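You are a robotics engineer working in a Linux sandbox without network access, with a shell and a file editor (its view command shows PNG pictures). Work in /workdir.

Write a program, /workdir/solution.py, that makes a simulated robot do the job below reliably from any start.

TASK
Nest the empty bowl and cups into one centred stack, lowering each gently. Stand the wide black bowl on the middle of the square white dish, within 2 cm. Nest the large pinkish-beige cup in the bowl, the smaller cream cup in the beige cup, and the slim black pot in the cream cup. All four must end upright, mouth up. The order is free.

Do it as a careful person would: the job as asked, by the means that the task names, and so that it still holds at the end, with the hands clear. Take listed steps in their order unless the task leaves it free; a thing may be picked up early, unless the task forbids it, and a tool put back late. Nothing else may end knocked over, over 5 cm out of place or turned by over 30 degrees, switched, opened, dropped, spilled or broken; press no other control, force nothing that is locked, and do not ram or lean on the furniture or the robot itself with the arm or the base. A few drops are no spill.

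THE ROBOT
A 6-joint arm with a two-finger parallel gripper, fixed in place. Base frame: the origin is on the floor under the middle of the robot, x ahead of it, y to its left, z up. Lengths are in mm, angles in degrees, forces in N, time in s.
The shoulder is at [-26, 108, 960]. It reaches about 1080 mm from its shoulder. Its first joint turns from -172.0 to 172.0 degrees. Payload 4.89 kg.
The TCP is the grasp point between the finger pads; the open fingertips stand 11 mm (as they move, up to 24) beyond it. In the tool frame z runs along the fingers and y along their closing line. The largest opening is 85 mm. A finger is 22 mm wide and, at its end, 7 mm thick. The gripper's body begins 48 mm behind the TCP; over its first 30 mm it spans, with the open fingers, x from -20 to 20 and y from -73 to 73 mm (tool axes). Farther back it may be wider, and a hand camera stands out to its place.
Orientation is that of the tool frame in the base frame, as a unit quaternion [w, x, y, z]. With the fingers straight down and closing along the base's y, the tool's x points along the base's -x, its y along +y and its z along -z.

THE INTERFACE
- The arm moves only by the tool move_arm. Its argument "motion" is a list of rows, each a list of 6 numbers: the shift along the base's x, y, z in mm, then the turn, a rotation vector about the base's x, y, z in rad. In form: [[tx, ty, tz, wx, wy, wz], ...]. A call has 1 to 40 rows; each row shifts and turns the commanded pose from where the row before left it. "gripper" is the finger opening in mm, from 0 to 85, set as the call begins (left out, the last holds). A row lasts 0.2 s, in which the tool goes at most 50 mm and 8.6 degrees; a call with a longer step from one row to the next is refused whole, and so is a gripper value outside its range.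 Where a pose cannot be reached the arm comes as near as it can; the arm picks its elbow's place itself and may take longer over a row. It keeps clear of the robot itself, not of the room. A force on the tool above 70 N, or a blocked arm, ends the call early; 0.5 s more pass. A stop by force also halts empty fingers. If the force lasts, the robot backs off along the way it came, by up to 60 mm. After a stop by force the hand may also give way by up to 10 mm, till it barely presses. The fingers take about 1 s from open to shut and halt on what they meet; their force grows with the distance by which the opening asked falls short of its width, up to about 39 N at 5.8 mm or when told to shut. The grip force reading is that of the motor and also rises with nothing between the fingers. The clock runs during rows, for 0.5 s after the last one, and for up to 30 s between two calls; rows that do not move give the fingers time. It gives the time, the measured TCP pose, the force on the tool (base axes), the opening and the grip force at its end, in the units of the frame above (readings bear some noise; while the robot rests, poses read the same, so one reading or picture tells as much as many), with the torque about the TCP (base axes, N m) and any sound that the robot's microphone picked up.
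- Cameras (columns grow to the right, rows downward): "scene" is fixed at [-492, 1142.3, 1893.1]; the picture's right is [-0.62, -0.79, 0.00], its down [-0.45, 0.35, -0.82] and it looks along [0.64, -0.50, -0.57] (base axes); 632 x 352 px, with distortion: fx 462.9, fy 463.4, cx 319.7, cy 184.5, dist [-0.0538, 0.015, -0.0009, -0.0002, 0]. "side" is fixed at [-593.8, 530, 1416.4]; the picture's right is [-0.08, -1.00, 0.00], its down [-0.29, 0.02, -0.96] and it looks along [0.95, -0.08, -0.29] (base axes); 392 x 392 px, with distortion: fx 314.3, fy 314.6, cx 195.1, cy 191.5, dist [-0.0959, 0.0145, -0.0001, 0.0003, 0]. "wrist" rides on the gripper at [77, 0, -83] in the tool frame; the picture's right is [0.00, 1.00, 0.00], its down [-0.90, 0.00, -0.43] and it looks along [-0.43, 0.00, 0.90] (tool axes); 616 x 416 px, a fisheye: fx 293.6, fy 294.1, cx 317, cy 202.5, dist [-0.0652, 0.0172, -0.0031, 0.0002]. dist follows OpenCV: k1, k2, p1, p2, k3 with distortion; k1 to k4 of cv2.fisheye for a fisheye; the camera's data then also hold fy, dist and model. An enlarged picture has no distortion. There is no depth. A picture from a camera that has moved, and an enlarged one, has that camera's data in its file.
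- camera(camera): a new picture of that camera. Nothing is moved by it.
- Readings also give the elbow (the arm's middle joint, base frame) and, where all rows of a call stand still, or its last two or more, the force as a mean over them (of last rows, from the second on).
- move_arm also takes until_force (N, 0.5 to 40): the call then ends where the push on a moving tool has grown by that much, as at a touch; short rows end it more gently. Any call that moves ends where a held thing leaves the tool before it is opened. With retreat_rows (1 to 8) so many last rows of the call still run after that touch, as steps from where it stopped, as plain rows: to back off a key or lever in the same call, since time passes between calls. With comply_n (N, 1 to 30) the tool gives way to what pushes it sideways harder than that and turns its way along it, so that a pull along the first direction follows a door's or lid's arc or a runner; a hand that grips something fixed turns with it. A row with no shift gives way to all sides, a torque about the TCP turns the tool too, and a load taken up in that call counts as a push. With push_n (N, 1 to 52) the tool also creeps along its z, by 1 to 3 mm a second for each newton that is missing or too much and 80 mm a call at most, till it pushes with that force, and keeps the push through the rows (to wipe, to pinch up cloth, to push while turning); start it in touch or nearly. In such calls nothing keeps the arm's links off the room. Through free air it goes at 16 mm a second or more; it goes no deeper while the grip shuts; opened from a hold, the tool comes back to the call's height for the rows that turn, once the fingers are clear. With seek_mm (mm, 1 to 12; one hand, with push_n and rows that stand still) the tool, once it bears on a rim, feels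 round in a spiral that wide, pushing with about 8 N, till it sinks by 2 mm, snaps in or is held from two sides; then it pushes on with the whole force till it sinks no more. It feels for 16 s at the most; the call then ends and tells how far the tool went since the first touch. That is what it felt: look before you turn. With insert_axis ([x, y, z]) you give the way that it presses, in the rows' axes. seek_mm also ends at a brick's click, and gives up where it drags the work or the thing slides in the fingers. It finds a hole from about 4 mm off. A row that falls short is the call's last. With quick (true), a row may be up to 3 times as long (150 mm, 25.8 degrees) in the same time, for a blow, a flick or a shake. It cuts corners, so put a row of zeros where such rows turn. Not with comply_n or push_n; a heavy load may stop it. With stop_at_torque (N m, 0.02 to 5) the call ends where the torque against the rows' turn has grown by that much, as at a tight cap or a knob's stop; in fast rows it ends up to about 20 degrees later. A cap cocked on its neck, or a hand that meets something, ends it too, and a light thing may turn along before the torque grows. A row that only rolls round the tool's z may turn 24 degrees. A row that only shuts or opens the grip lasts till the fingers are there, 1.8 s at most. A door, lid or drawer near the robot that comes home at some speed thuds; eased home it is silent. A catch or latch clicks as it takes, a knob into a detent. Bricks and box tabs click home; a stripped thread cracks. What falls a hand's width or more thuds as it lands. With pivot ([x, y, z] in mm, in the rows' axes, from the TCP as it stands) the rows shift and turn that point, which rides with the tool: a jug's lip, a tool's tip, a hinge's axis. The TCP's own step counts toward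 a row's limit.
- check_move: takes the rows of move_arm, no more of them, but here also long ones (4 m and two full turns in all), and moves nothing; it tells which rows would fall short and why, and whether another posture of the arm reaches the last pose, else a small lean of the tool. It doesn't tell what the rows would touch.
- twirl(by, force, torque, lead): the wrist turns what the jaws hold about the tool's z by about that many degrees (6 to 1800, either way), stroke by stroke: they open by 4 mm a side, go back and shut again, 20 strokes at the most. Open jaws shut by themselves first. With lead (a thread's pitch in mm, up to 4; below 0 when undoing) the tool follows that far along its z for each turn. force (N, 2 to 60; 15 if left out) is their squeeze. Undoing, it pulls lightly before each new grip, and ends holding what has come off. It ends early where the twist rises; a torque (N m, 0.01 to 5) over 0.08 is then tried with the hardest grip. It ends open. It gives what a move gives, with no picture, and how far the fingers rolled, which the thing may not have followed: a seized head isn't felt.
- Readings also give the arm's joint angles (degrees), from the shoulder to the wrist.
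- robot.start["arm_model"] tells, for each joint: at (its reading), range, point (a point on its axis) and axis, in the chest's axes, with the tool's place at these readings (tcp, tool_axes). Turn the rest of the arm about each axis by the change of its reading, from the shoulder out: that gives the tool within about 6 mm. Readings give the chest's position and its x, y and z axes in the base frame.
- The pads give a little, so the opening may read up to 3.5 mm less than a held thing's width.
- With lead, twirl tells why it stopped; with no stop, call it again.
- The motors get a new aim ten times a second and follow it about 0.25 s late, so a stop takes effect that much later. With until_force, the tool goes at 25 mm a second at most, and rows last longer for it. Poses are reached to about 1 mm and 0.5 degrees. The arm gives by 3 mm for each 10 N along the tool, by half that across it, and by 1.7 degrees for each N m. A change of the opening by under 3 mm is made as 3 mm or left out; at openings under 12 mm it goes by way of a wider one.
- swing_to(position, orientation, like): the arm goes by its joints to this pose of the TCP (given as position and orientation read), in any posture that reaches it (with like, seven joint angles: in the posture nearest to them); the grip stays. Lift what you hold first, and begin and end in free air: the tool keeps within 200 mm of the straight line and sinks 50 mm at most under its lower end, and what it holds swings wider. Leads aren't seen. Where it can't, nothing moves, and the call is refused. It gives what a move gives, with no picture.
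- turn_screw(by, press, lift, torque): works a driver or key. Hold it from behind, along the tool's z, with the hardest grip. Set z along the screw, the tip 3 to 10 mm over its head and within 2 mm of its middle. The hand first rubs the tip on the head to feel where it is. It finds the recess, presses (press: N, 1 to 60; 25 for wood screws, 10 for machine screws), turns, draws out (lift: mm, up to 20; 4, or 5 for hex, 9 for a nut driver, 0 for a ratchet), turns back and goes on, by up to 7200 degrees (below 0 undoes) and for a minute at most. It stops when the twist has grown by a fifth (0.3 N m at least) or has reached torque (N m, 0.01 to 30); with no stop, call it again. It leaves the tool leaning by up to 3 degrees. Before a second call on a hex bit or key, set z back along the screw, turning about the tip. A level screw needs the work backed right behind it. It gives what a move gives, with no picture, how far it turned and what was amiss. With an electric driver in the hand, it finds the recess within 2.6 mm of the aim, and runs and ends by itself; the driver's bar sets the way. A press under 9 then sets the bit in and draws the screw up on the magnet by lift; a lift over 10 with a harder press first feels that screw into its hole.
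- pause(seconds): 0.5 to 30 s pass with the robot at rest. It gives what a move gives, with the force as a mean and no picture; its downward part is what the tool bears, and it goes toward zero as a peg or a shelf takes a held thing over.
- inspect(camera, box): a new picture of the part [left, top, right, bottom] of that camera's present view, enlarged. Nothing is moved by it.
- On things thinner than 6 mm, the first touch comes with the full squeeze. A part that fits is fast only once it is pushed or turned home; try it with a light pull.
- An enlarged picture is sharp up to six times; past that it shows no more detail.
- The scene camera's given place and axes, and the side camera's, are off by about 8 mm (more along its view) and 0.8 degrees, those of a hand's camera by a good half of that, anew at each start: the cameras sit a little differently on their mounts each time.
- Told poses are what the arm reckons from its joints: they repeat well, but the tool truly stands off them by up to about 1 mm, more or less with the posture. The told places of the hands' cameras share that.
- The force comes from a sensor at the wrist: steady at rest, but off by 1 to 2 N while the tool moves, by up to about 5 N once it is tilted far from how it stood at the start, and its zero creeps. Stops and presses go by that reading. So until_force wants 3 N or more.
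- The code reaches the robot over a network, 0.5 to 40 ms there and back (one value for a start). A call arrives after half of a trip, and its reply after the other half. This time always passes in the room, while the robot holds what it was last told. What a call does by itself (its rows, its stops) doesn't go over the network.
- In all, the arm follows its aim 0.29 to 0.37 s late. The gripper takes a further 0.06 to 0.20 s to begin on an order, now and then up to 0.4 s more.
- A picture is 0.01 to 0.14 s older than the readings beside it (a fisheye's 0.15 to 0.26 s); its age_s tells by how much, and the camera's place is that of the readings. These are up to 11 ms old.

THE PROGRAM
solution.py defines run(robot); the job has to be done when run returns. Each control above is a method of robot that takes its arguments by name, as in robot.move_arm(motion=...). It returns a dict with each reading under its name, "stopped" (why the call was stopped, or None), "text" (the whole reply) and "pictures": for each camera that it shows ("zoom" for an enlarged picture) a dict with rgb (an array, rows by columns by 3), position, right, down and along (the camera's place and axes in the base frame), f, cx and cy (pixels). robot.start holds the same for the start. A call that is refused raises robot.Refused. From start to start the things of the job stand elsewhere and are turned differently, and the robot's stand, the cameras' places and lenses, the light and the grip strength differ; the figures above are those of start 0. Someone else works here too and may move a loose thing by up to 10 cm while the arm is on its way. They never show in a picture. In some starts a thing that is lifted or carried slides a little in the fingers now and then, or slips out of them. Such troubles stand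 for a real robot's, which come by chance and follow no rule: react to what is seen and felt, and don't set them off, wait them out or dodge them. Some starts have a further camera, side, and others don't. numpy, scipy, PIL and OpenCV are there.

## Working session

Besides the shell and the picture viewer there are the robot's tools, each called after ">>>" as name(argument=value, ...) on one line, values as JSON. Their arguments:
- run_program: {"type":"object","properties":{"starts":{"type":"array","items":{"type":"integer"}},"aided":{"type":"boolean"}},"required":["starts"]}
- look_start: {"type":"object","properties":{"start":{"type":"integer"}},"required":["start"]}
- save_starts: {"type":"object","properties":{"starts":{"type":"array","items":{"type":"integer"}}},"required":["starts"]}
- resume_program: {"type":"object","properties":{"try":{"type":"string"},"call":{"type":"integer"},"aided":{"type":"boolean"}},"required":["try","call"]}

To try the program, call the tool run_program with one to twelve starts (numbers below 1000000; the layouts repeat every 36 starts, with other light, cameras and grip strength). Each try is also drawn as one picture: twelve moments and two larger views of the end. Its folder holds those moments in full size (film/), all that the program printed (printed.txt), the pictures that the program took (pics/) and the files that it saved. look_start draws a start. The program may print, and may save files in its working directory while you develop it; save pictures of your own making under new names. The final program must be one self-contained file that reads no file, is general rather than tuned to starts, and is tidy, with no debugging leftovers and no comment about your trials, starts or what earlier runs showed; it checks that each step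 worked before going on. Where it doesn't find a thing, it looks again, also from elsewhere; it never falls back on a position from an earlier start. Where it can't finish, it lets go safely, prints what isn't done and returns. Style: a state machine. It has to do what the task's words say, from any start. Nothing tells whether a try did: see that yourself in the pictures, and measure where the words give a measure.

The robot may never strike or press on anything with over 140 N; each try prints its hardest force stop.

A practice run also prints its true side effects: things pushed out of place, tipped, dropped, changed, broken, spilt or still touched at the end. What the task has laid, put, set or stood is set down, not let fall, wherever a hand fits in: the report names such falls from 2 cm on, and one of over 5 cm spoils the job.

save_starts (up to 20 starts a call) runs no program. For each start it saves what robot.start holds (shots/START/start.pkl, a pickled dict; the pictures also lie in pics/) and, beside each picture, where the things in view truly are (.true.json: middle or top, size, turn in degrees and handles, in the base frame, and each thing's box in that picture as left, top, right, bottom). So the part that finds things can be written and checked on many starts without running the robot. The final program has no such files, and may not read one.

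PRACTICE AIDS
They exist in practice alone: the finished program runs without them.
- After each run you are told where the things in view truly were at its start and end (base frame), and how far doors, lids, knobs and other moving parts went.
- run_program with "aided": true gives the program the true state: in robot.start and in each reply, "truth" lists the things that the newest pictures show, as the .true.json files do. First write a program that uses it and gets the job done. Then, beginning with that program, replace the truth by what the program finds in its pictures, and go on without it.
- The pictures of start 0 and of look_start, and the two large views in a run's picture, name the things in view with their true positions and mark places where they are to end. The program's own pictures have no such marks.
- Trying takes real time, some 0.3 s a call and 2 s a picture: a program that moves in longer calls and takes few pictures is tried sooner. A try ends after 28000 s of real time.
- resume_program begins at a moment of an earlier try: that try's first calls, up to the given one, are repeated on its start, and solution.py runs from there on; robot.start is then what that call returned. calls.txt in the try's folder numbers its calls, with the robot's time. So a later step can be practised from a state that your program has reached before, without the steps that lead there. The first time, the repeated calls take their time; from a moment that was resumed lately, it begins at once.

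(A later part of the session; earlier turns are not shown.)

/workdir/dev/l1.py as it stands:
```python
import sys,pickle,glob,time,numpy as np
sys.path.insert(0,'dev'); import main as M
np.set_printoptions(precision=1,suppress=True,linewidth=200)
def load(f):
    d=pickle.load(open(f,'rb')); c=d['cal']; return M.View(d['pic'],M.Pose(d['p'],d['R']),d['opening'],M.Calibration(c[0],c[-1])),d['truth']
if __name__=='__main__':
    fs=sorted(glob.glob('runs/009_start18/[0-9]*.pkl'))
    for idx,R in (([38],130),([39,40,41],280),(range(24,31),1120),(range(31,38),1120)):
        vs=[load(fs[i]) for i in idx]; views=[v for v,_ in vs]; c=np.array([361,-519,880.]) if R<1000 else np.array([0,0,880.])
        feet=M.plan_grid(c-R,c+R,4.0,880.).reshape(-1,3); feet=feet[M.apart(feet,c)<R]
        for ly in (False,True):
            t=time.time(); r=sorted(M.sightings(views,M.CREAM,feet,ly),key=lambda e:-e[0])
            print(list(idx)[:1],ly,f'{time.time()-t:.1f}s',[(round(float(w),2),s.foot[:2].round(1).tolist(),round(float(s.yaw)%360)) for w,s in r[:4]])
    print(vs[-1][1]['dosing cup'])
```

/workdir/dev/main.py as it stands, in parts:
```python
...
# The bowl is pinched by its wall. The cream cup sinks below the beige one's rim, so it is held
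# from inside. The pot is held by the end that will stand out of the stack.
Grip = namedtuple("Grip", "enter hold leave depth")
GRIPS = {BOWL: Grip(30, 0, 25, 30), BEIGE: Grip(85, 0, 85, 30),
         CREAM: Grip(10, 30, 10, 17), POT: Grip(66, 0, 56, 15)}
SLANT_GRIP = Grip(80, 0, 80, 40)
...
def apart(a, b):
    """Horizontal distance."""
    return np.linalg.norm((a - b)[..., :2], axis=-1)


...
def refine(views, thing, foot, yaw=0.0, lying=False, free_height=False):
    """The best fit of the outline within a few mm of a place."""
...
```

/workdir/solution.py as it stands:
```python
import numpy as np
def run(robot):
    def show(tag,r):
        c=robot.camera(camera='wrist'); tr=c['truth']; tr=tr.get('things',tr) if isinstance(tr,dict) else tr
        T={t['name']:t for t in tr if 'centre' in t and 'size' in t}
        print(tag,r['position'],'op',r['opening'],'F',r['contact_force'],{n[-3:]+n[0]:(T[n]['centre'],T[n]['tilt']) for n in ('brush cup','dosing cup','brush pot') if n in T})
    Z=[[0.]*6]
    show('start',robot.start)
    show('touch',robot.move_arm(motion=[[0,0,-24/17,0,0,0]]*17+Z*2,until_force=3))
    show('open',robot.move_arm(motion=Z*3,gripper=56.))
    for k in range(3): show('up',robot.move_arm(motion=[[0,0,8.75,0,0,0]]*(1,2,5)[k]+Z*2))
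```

```bash
cd /workdir && cp dev/main.py solution.py && python3 - <<'E'
import json,glob,numpy as np
def tcp(f):
    d=json.load(open(f)); r,dn,a=(np.array(d[k]) for k in('right','down','along'))
    # tool axes from the camera's
    y=r; z=0.9*a-0.43*dn; z/=np.linalg.norm(z); x=np.cross(y,z)
    return (np.array(d['position'])-77*x+83*z).round(1), z.round(2)
for f in sorted(glob.glob('runs/018_start130/pics/*_wrist.json'))[-15:]: print(f[-14:-11],*tcp(f))
E
grep -h -E "(grasp|lift|carry|lower)_blpot" runs/017*/log.txt runs/015*/log.txt | cut -c1-130; grep -h -E "lift_blpot *-> carry" runs/01[2-4]*/log.txt | sed 's/.*p \[/[/' | cut -c1-90
```

```text
103 [ 595.1  770.1 1016.6] [ 0.38  0.18 -0.9 ]
108 [618.3 782.5 985.5] [ 0.38  0.18 -0.91]
113 [ 601.2  -97.7 1089.3] [ 0.41 -0.08 -0.91]
121 [ 603.6  -99.9 1096.7] [ 0.  0. -1.]
123 [ 604.9  -99.4 1018.1] [-0.  0. -1.]
128 [ 603.9  -99.  1012.4] [-0.  0. -1.]
132 [ 672.3  322.7 1115.7] [-0. -0. -1.]
140 [ 677.3  334.4 1098.7] [-0. -0. -1.]
142 [ 646.5  386.5 1099.7] [-0.    0.01 -1.  ]
144 [ 593.3  308.6 1116.2] [-0.  0. -1.]
146 [ 594.2  307.4 1036.5] [-0. -0. -1.]
151 [ 593.1  306.7 1031.2] [ 0.   -0.01 -1.  ]
154 [ 672.3  322.9 1166.3] [-0.01  0.   -1.  ]
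162 [ 675.   322.2 1099.3] [-0.  0. -1.]
164 [ 644.8  374.5 1099.5] [ 0.  0. -1.]
[194.8] grasp_blpot       -> lift      p [427.1 846.4 961.4] op 42.2  cpu 0.0 
[197.0] lift_blpot        -> stage     p [426.6 846.3 986.4] op 42.2 held err [0.3 0.4 0.2] depth 40 tilt 0 cpu 0.1 
[235.4] grasp_blpot       -> lift      p [430.5  42.7 987.5] op 41.6  cpu 0.0 
[237.6] lift_blpot        -> carry     p [ 430.2   42.8 1012.4] op 41.6 held err [-0.2  1.1  0.4] depth 15 tilt 0 cpu 0.1 
[246.2] carry_blpot       -> lower     p [ 567.7  315.2 1117.1] op 41.6 held err [-1.1  0.7  0.6] depth 15 tilt 0 support err [-0.
[259.8] lower_blpot       -> check     p [ 492.9  326.7 1075.9] op 56.0  cpu 0.0 
[201.1] grasp_blpot       -> lift      p [470.2 764.2 961.7] op 42.5  cpu 0.0 
[203.4] lift_blpot        -> stage     p [470.2 764.4 987. ] op 42.5 held err [ 0. -1.  1.] depth 41 tilt 0 cpu 0.1 
[233.7] grasp_blpot       -> lift      p [471.7 763.2 961.3] op 41.2  cpu 0.0 
[236.0] lift_blpot        -> stage     p [472.1 763.4 986.4] op 41.2 held err [ 0.1 -0.7  1.4] depth 42 tilt 1 cpu 0.1 
[273.0] grasp_blpot       -> lift      p [535.8  40.6 987.6] op 41.6  cpu 0.0 
[275.2] lift_blpot        -> carry     p [ 535.8   40.7 1012.5] op 41.6 held err [ 0.5 -0.5  0.4] depth 15 tilt 0 cpu 0.1 
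[283.1] carry_blpot       -> lower     p [ 522.6  293.2 1117.6] op 41.6 held err [-1.3  0.4  1.2] depth 16 tilt 1 support err [ 0.
[296.9] lower_blpot       -> check     p [ 447.5  285.2 1076. ] op 56.0  cpu 0.0 
[205.9] grasp_blpot       -> lift      p [616.9 748.  961.4] op 41.2  cpu 0.0 
[208.2] lift_blpot        -> stage     p [617.  747.9 986.5] op 41.2 held err [-0.2 -0.9  0.9] depth 41 tilt 0 cpu 0.1 
[239.2] grasp_blpot       -> lift      p [626.6 757.9 961.3] op 43.2  cpu 0.0 
[241.5] lift_blpot        -> stage     p [626.9 758.1 986.2] op 43.2 held err [-0.5 -0.5  0.7] depth 40 tilt 0 cpu 0.1 
[276.6] grasp_blpot       -> lift      p [435.  162.5 987.2] op 43.5  cpu 0.0 
[278.8] lift_blpot        -> carry     p [ 434.7  162.3 1012.5] op 43.5 held err [-0.6 -0.4  0. ] depth 15 tilt 0 cpu 0.1 
[287.3] carry_blpot       -> lower     p [ 658.7  418.2 1116.3] op 43.2 held err [-0.9  0.4  0.6] depth 15 tilt 0 support err [ 0.
[301.4] lower_blpot       -> check     p [ 583.5  424.3 1076.2] op 56.5  cpu 0.0 
[249.9] grasp_blpot       -> lift      p [1080.5  155.   958.5] op 42.0  cpu 0.0 
[252.2] lift_blpot        -> stage     p [1081.   155.1  983.5] op 42.0 held err [-0.4  0.6  0.2] depth 39 tilt 0 cpu 0.1 
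[294.4] grasp_blpot       -> lift      p [ 313.9 -490.9  987.4] op 42.0  cpu 0.0 
[296.6] lift_blpot        -> carry     p [ 314.2 -490.7 1012.1] op 42.0 held err [ 1.1 -0.3 -0.3] depth 14 tilt 0 cpu 0.1 
[309.2] carry_blpot       -> lower     p [ 761.   -23.5 1116.8] op 42.0 held err [ 0.2  0.6 -0.1] depth 15 tilt 0 support err [ 1.
[323.0] lower_blpot       -> check     p [ 702.8   26.9 1075.8] op 56.0  cpu 0.0 
[272.7] grasp_blpot       -> lift      p [563.5 847.9 960.6] op 41.6  cpu 0.0 
[274.9] lift_blpot        -> stage     p [563.4 848.1 985.9] op 41.6 held err [-0.8 -0.6  2.3] depth 40 tilt 1 cpu 0.1 
[312.5] grasp_blpot       -> lift      p [506.1  65.2 985.4] op 41.6  cpu 0.0 
[314.7] lift_blpot        -> carry     p [ 505.9   65.5 1010.7] op 41.6 held err [-0.6  0.4  1.1] depth 17 tilt 0 cpu 0.1 
[322.8] carry_blpot       -> lower     p [ 654.8  324.  1114.8] op 41.6 held err [-0.8  0.7  1.6] depth 20 tilt 1 support err [-0.
[336.9] lower_blpot       -> check     p [ 578.1  320.9 1072. ] op 56.4  cpu 0.0 
[202.8] grasp_blpot       -> lift      p [639.1 768.7 961.5] op 42.2  cpu 0.0 
[205.0] lift_blpot        -> stage     p [639.3 768.7 985.8] op 42.2 held err [-0.3 -0.4  0.3] depth 38 tilt 1 cpu 0.1 
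[243.3] grasp_blpot       -> lift      p [484.8 -33.6 986.5] op 41.6  cpu 0.0 
[245.5] lift_blpot        -> carry     p [ 484.8  -33.9 1011.9] op 41.6 held err [-1.1  0.3  0.1] depth 16 tilt 0 cpu 0.1 
[255.0] carry_blpot       -> lower     p [ 696.8  304.5 1116.3] op 41.6 held err [-1.1  0.5  1. ] depth 17 tilt 0 support err [-0.
[268.4] lower_blpot       -> check     p [ 620.7  304.6 1075.2] op 55.4  cpu 0.0 
[ 506.6    5.6 1116.1] op 42.5 held err [-0.8  0.5 -0. ] depth 16 tilt 0 cpu 0.1 
[ 508.2  652.7 1117.1] op 43.7 held err [-0.4  1.6  0.1] depth 15 tilt 0 cpu 0.1 
[ 405.2  735.7 1117.4] op 42.4 held err [-1.6  1.5  0.5] depth 15 tilt 1 cpu 0.1 
[ 485.2  692.1 1117.1] op 43.2 held err [ 0.5  0.2 -0.4] depth 14 tilt 0 cpu 0.1 
[ 602.1  604.3 1118.2] op 43.2 held err [ 0.  -1.  -1.6] depth 13 tilt 0 cpu 0.1 
[ 430.4   41.4 1116.5] op 42.8 held err [-0.4 -0.8  0. ] depth 15 tilt 0 cpu 0.1 
[ 398.7   65.5 1114.8] op 43.1 held err [-0.1  1.3 -0.2] depth 16 tilt 0 cpu 0.1 
[ 426.8   93.7 1116.5] op 43.2 held err [-0.7  0.1  0. ] depth 15 tilt 0 cpu 0.1 
[ 424.2  -80.  1115.9] op 42.7 held err [-0.6  0.3  1. ] depth 16 tilt 0 cpu 0.1 
[ 591.   211.9 1115.5] op 42.9 held err [-0.7  0.8  0.2] depth 15 tilt 0 cpu 0.1 
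[ 557.3 -106.6 1117. ] op 43.7 held err [-0.9  0.5  0.3] depth 15 tilt 0 cpu 0.1 
[ 539.2  104.1 1116.6] op 43.6 held err [-0.6  2.2  1. ] depth 15 tilt 1 cpu 0.1 
[ 421.   769.4 1011.6] op 42.4 held err [-1.2  1.   0.9] depth 15 tilt 1 cpu 0.1 
[ 413.6   31.9 1011.6] op 43.7 held err [0.1 0.7 0.1] depth 15 tilt 0 cpu 0.1 
[ 496.3  511.1 1012.5] op 42.1 held err [-0.3  0.   0.2] depth 15 tilt 0 cpu 0.1 
[ 451.3  161.6 1012.4] op 43.7 held err [-0.8 -0.2  0.5] depth 16 tilt 0 cpu 0.1 
[ 540.5  101.6 1012.2] op 43.6 held err [0.2 1.8 0.8] depth 14 tilt 0 cpu 0.1 
```

```bash
cd /workdir && cat > solution.py <<'E'
import numpy as np
def run(robot):
    def show(tag,r):
        c=robot.camera(camera='wrist'); tr=c['truth']; tr=tr.get('things',tr) if isinstance(tr,dict) else tr
        T={t['name']:t for t in tr if 'centre' in t and 'size' in t}
        print(tag,r['position'][2],'op',r['opening'],'Fz',r['contact_force'][2],*[tuple(int(x) for x in T[n]['centre']) for n in ('brush cup','brush pot') if n in T])
    Z=[[0.]*6]
    robot.move_arm(motion=[[0,0,-24/17,0,0,0]]*17+Z*2,until_force=3)
    for op,extra in ((46,0),(46,4),(48,4),(50,4),(52,4),(54,4)):
        r=robot.move_arm(motion=Z*3,gripper=46.)
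        z=r['position'][2]
        robot.move_arm(motion=[[0,0,(1000-extra-z)/8,0,0,0]]*8+Z*2,until_force=4)
        show(f'open {op} -{extra}',robot.move_arm(motion=Z*3,gripper=float(op)))
        show('   up',robot.move_arm(motion=[[0,0,3,0,0,0]]*2+Z*2))
        robot.move_arm(motion=[[0,0,-3,0,0,0]]*2+Z*2)
        robot.move_arm(motion=Z*3,gripper=41.)
E
```

```text
(no output)
```

>>> resume_program(try="018_start130", call=107, aided=true)

```text
start 130: the program ran to its end; ended at 315 s after 49 calls; force stops 0; side effects: p pot is still touched; brush cup is still touched; picture: runs/020_start130/film.png
truly, at the start (base frame, mm): tint bowl middle [603.0, 660.0, 910.0], turned -118.0 degrees; pill dish middle [596.0, 322.0, 887.0], turned -111.0 degrees; brush cup middle [470.0, 194.0, 928.0], turned 0.0 degrees; tint bowl top [603.0, 660.0, 885.0], turned -118.0 degrees; dosing cup middle [605.0, -99.0, 918.0], turned -139.0 degrees; brush cup top [470.0, 194.0, 885.0], turned 0.0 degrees; brush pot middle [622.0, 784.0, 930.0], turned -118.0 degrees; dosing cup top [605.0, -99.0, 885.0], turned -139.0 degrees; heated hair brush middle [748.0, 20.0, 901.0], turned -90.0 degrees; heat mat middle [748.0, 20.0, 881.0], turned -90.0 degrees
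truly, at the end (base frame, mm): tint bowl middle [598.0, 331.0, 914.0], turned -125.0 degrees; pill dish middle [597.0, 330.0, 887.0], turned -111.0 degrees; brush cup middle [599.0, 328.0, 937.0], turned 0.0 degrees; tint bowl top [598.0, 331.0, 889.0], turned -125.0 degrees; dosing cup middle [601.0, 327.0, 932.0], turned -132.0 degrees; brush cup top [599.0, 328.0, 894.0], turned 0.0 degrees; brush pot middle [600.0, 324.0, 950.0], turned -144.0 degrees; dosing cup top [601.0, 327.0, 899.0], turned -132.0 degrees; felt bit middle [748.0, 362.0, 893.0], turned to -0.0 degrees (shut 0.0, open 360.0); nail buffer switch middle [748.0, 244.0, 911.0], slid to 0.0 (shut 0.0, open 13.0); nail buffer middle [748.0, 273.0, 893.0], turned -90.0 degrees; press-on nail holder middle [728.0, 480.0, 894.0], turned -90.0 degrees; press-on nail holder middle [783.0, 480.0, 894.0], turned -90.0 degrees; powder compact lid middle [853.0, 230.0, 895.0], turned to -0.0 degrees (shut 0.0, open 125.0); powder compact middle [853.0, 230.0, 885.0], turned -82.0 degrees; nail lamp start button middle [743.0, 615.0, 968.0], slid to -0.0 (shut 0.0, open 3.0)
truly, parts that move: felt bit turns from 0 (shut) to 360 (open) degrees: -0 at the start, -0 to -0 on the way, -0 at the end; nail buffer switch slides from 0 (shut) to 13 (open) mm: 0 at the start, 0 to 0 on the way, 0 at the end; powder compact lid turns from 0 (shut) to 125 (open) degrees: -0 at the start, -0 to -0 on the way, -0 at the end; nail lamp start button slides from 0 (shut) to 3 (open) mm: -0 at the start, -0 to -0 on the way, -0 at the end; make-up mirror switch slides from 0 (shut) to 13 (open) mm: 0 at the start, 0 to 0 on the way, 0 at the end
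open 46 -0 1000.1 op 45.6 Fz 2.0 (598, 322, 937) (599, 322, 949)
   up 1005.3 op 45.6 Fz 0.3 (598, 322, 937) (599, 322, 949)
open 46 -4 1000.0 op 45.9 Fz 0.6 (598, 322, 937) (599, 322, 949)
   up 1005.5 op 45.9 Fz -0.6 (598, 322, 937) (599, 322, 949)
open 48 -4 999.8 op 48.3 Fz -0.5 (598, 322, 937) (599, 322, 949)
   up 1005.6 op 48.9 Fz -0.1 (598, 322, 937) (600, 322, 949)
open 50 -4 999.8 op 49.5 Fz -1.0 (599, 322, 937) (600, 322, 949)
   up 1006.3 op 50.1 Fz -0.5 (599, 322, 937) (600, 322, 949)
open 52 -4 999.4 op 51.6 Fz -0.9 (598, 322, 937) (600, 322, 949)
   up 1005.9 op 51.9 Fz 0.2 (598, 322, 937) (600, 322, 949)
open 54 -4 1005.5 op 54.0 Fz 0.0 (599, 326, 937) (600, 324, 949)
   up 1011.0 op 54.0 Fz 0.3 (599, 326, 937) (600, 324, 949)
```

```bash
cd /workdir && python3 - <<'E'
s=open('dev/main.py').read()
a='''# from inside. The pot is held by the end that will stand out of the stack.
'''
b='''# from inside. The pot is held by the end that will stand out of the stack, and is let go so
# narrowly that the fingertips cannot wedge in the beige cup's mouth.
'''
assert a in s; s=s.replace(a,b).replace("POT: Grip(66, 0, 56, 15)","POT: Grip(66, 0, 50, 15)")
open('dev/main.py','w').write(s)
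E
cp dev/main.py solution.py
for k in blbowl becup crcup blpot; do echo -n "$k: "; grep -h -E "carry_$k *-> lower" runs/01[2-7]*/log.txt | sed 's/.*depth \([0-9-]*\) tilt \([0-9]*\).*/\1\/\2/' | sort -n | uniq -c | awk '{printf "%sx%s ",$1,$2}'; echo; done
```

```text
blbowl: 3x28/1 15x29/1 2x30/0 5x30/1 
becup: 1x13/0 5x30/0 4x30/1 8x31/0 3x31/1 1x32/0 1x32/1 1x34/1 
crcup: 2x13/1 2x14/1 3x17/0 11x17/1 4x18/0 2x18/1 
blpot: 1x13/0 1x14/0 10x15/0 2x15/1 2x16/0 4x16/1 2x17/0 1x20/1 
```

```bash
cd /workdir && cat > dev/m7.py <<'E'
from l1 import *
from collections import defaultdict
TN={'blbowl':(M.BOWL,'tint bowl'),'becup':(M.BEIGE,'brush cup'),'crcup':(M.CREAM,'dosing cup'),'blpot':(M.POT,'brush pot')}
S=defaultdict(list)
for f in sorted(glob.glob('runs/01[2-7]*/[0-9]*_[lc][ia][fr]*.pkl')):
    k=f[:-4].split('_')[-1]; th,n=TN[k]; v,T=load(f); t=T[n]
    p=np.array([*t['centre'][:2],t['centre'][2]-th.height/2])
    if t['tilt']>5 or p[2]<886 or M.apart(p,v.hand.position)>70: continue
    S[k].append(round(float(M.refine([v],th,p,free_height=True).score),2))
for k,s in S.items(): print(k,len(s),sorted(s)[:6],np.median(s))
E
python3 dev/m7.py; python3 - <<'E'
import ast,re
src=open('/workdir/dev/main.py').read(); t=ast.parse(src)
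names=[n.name for n in ast.walk(t) if isinstance(n,(ast.FunctionDef,ast.ClassDef))]+[x.id for n in t.body if isinstance(n,ast.Assign) for tt in n.targets for x in ast.walk(tt) if isinstance(x,ast.Name)]+[a.name for n in t.body if isinstance(n,ast.ImportFrom) for a in n.names]
print('used once:',[n for n in names if len(re.findall(r'\b'+n+r'\b',src))<2])
print('attrs once:',[a for a in set(re.findall(r'self\.(\w+)',src)) if len(re.findall(r'\b'+a+r'\b',src))<2])
E
```

```text
blbowl 50 [0.27, 0.28, 0.29, 0.3, 0.3, 0.31] 0.35
becup 51 [0.31, 0.31, 0.32, 0.32, 0.33, 0.34] 0.37
crcup 48 [0.29, 0.31, 0.31, 0.31, 0.32, 0.32] 0.37
blpot 67 [0.28, 0.28, 0.29, 0.29, 0.29, 0.29] 0.33
used once: []
attrs once: []
```

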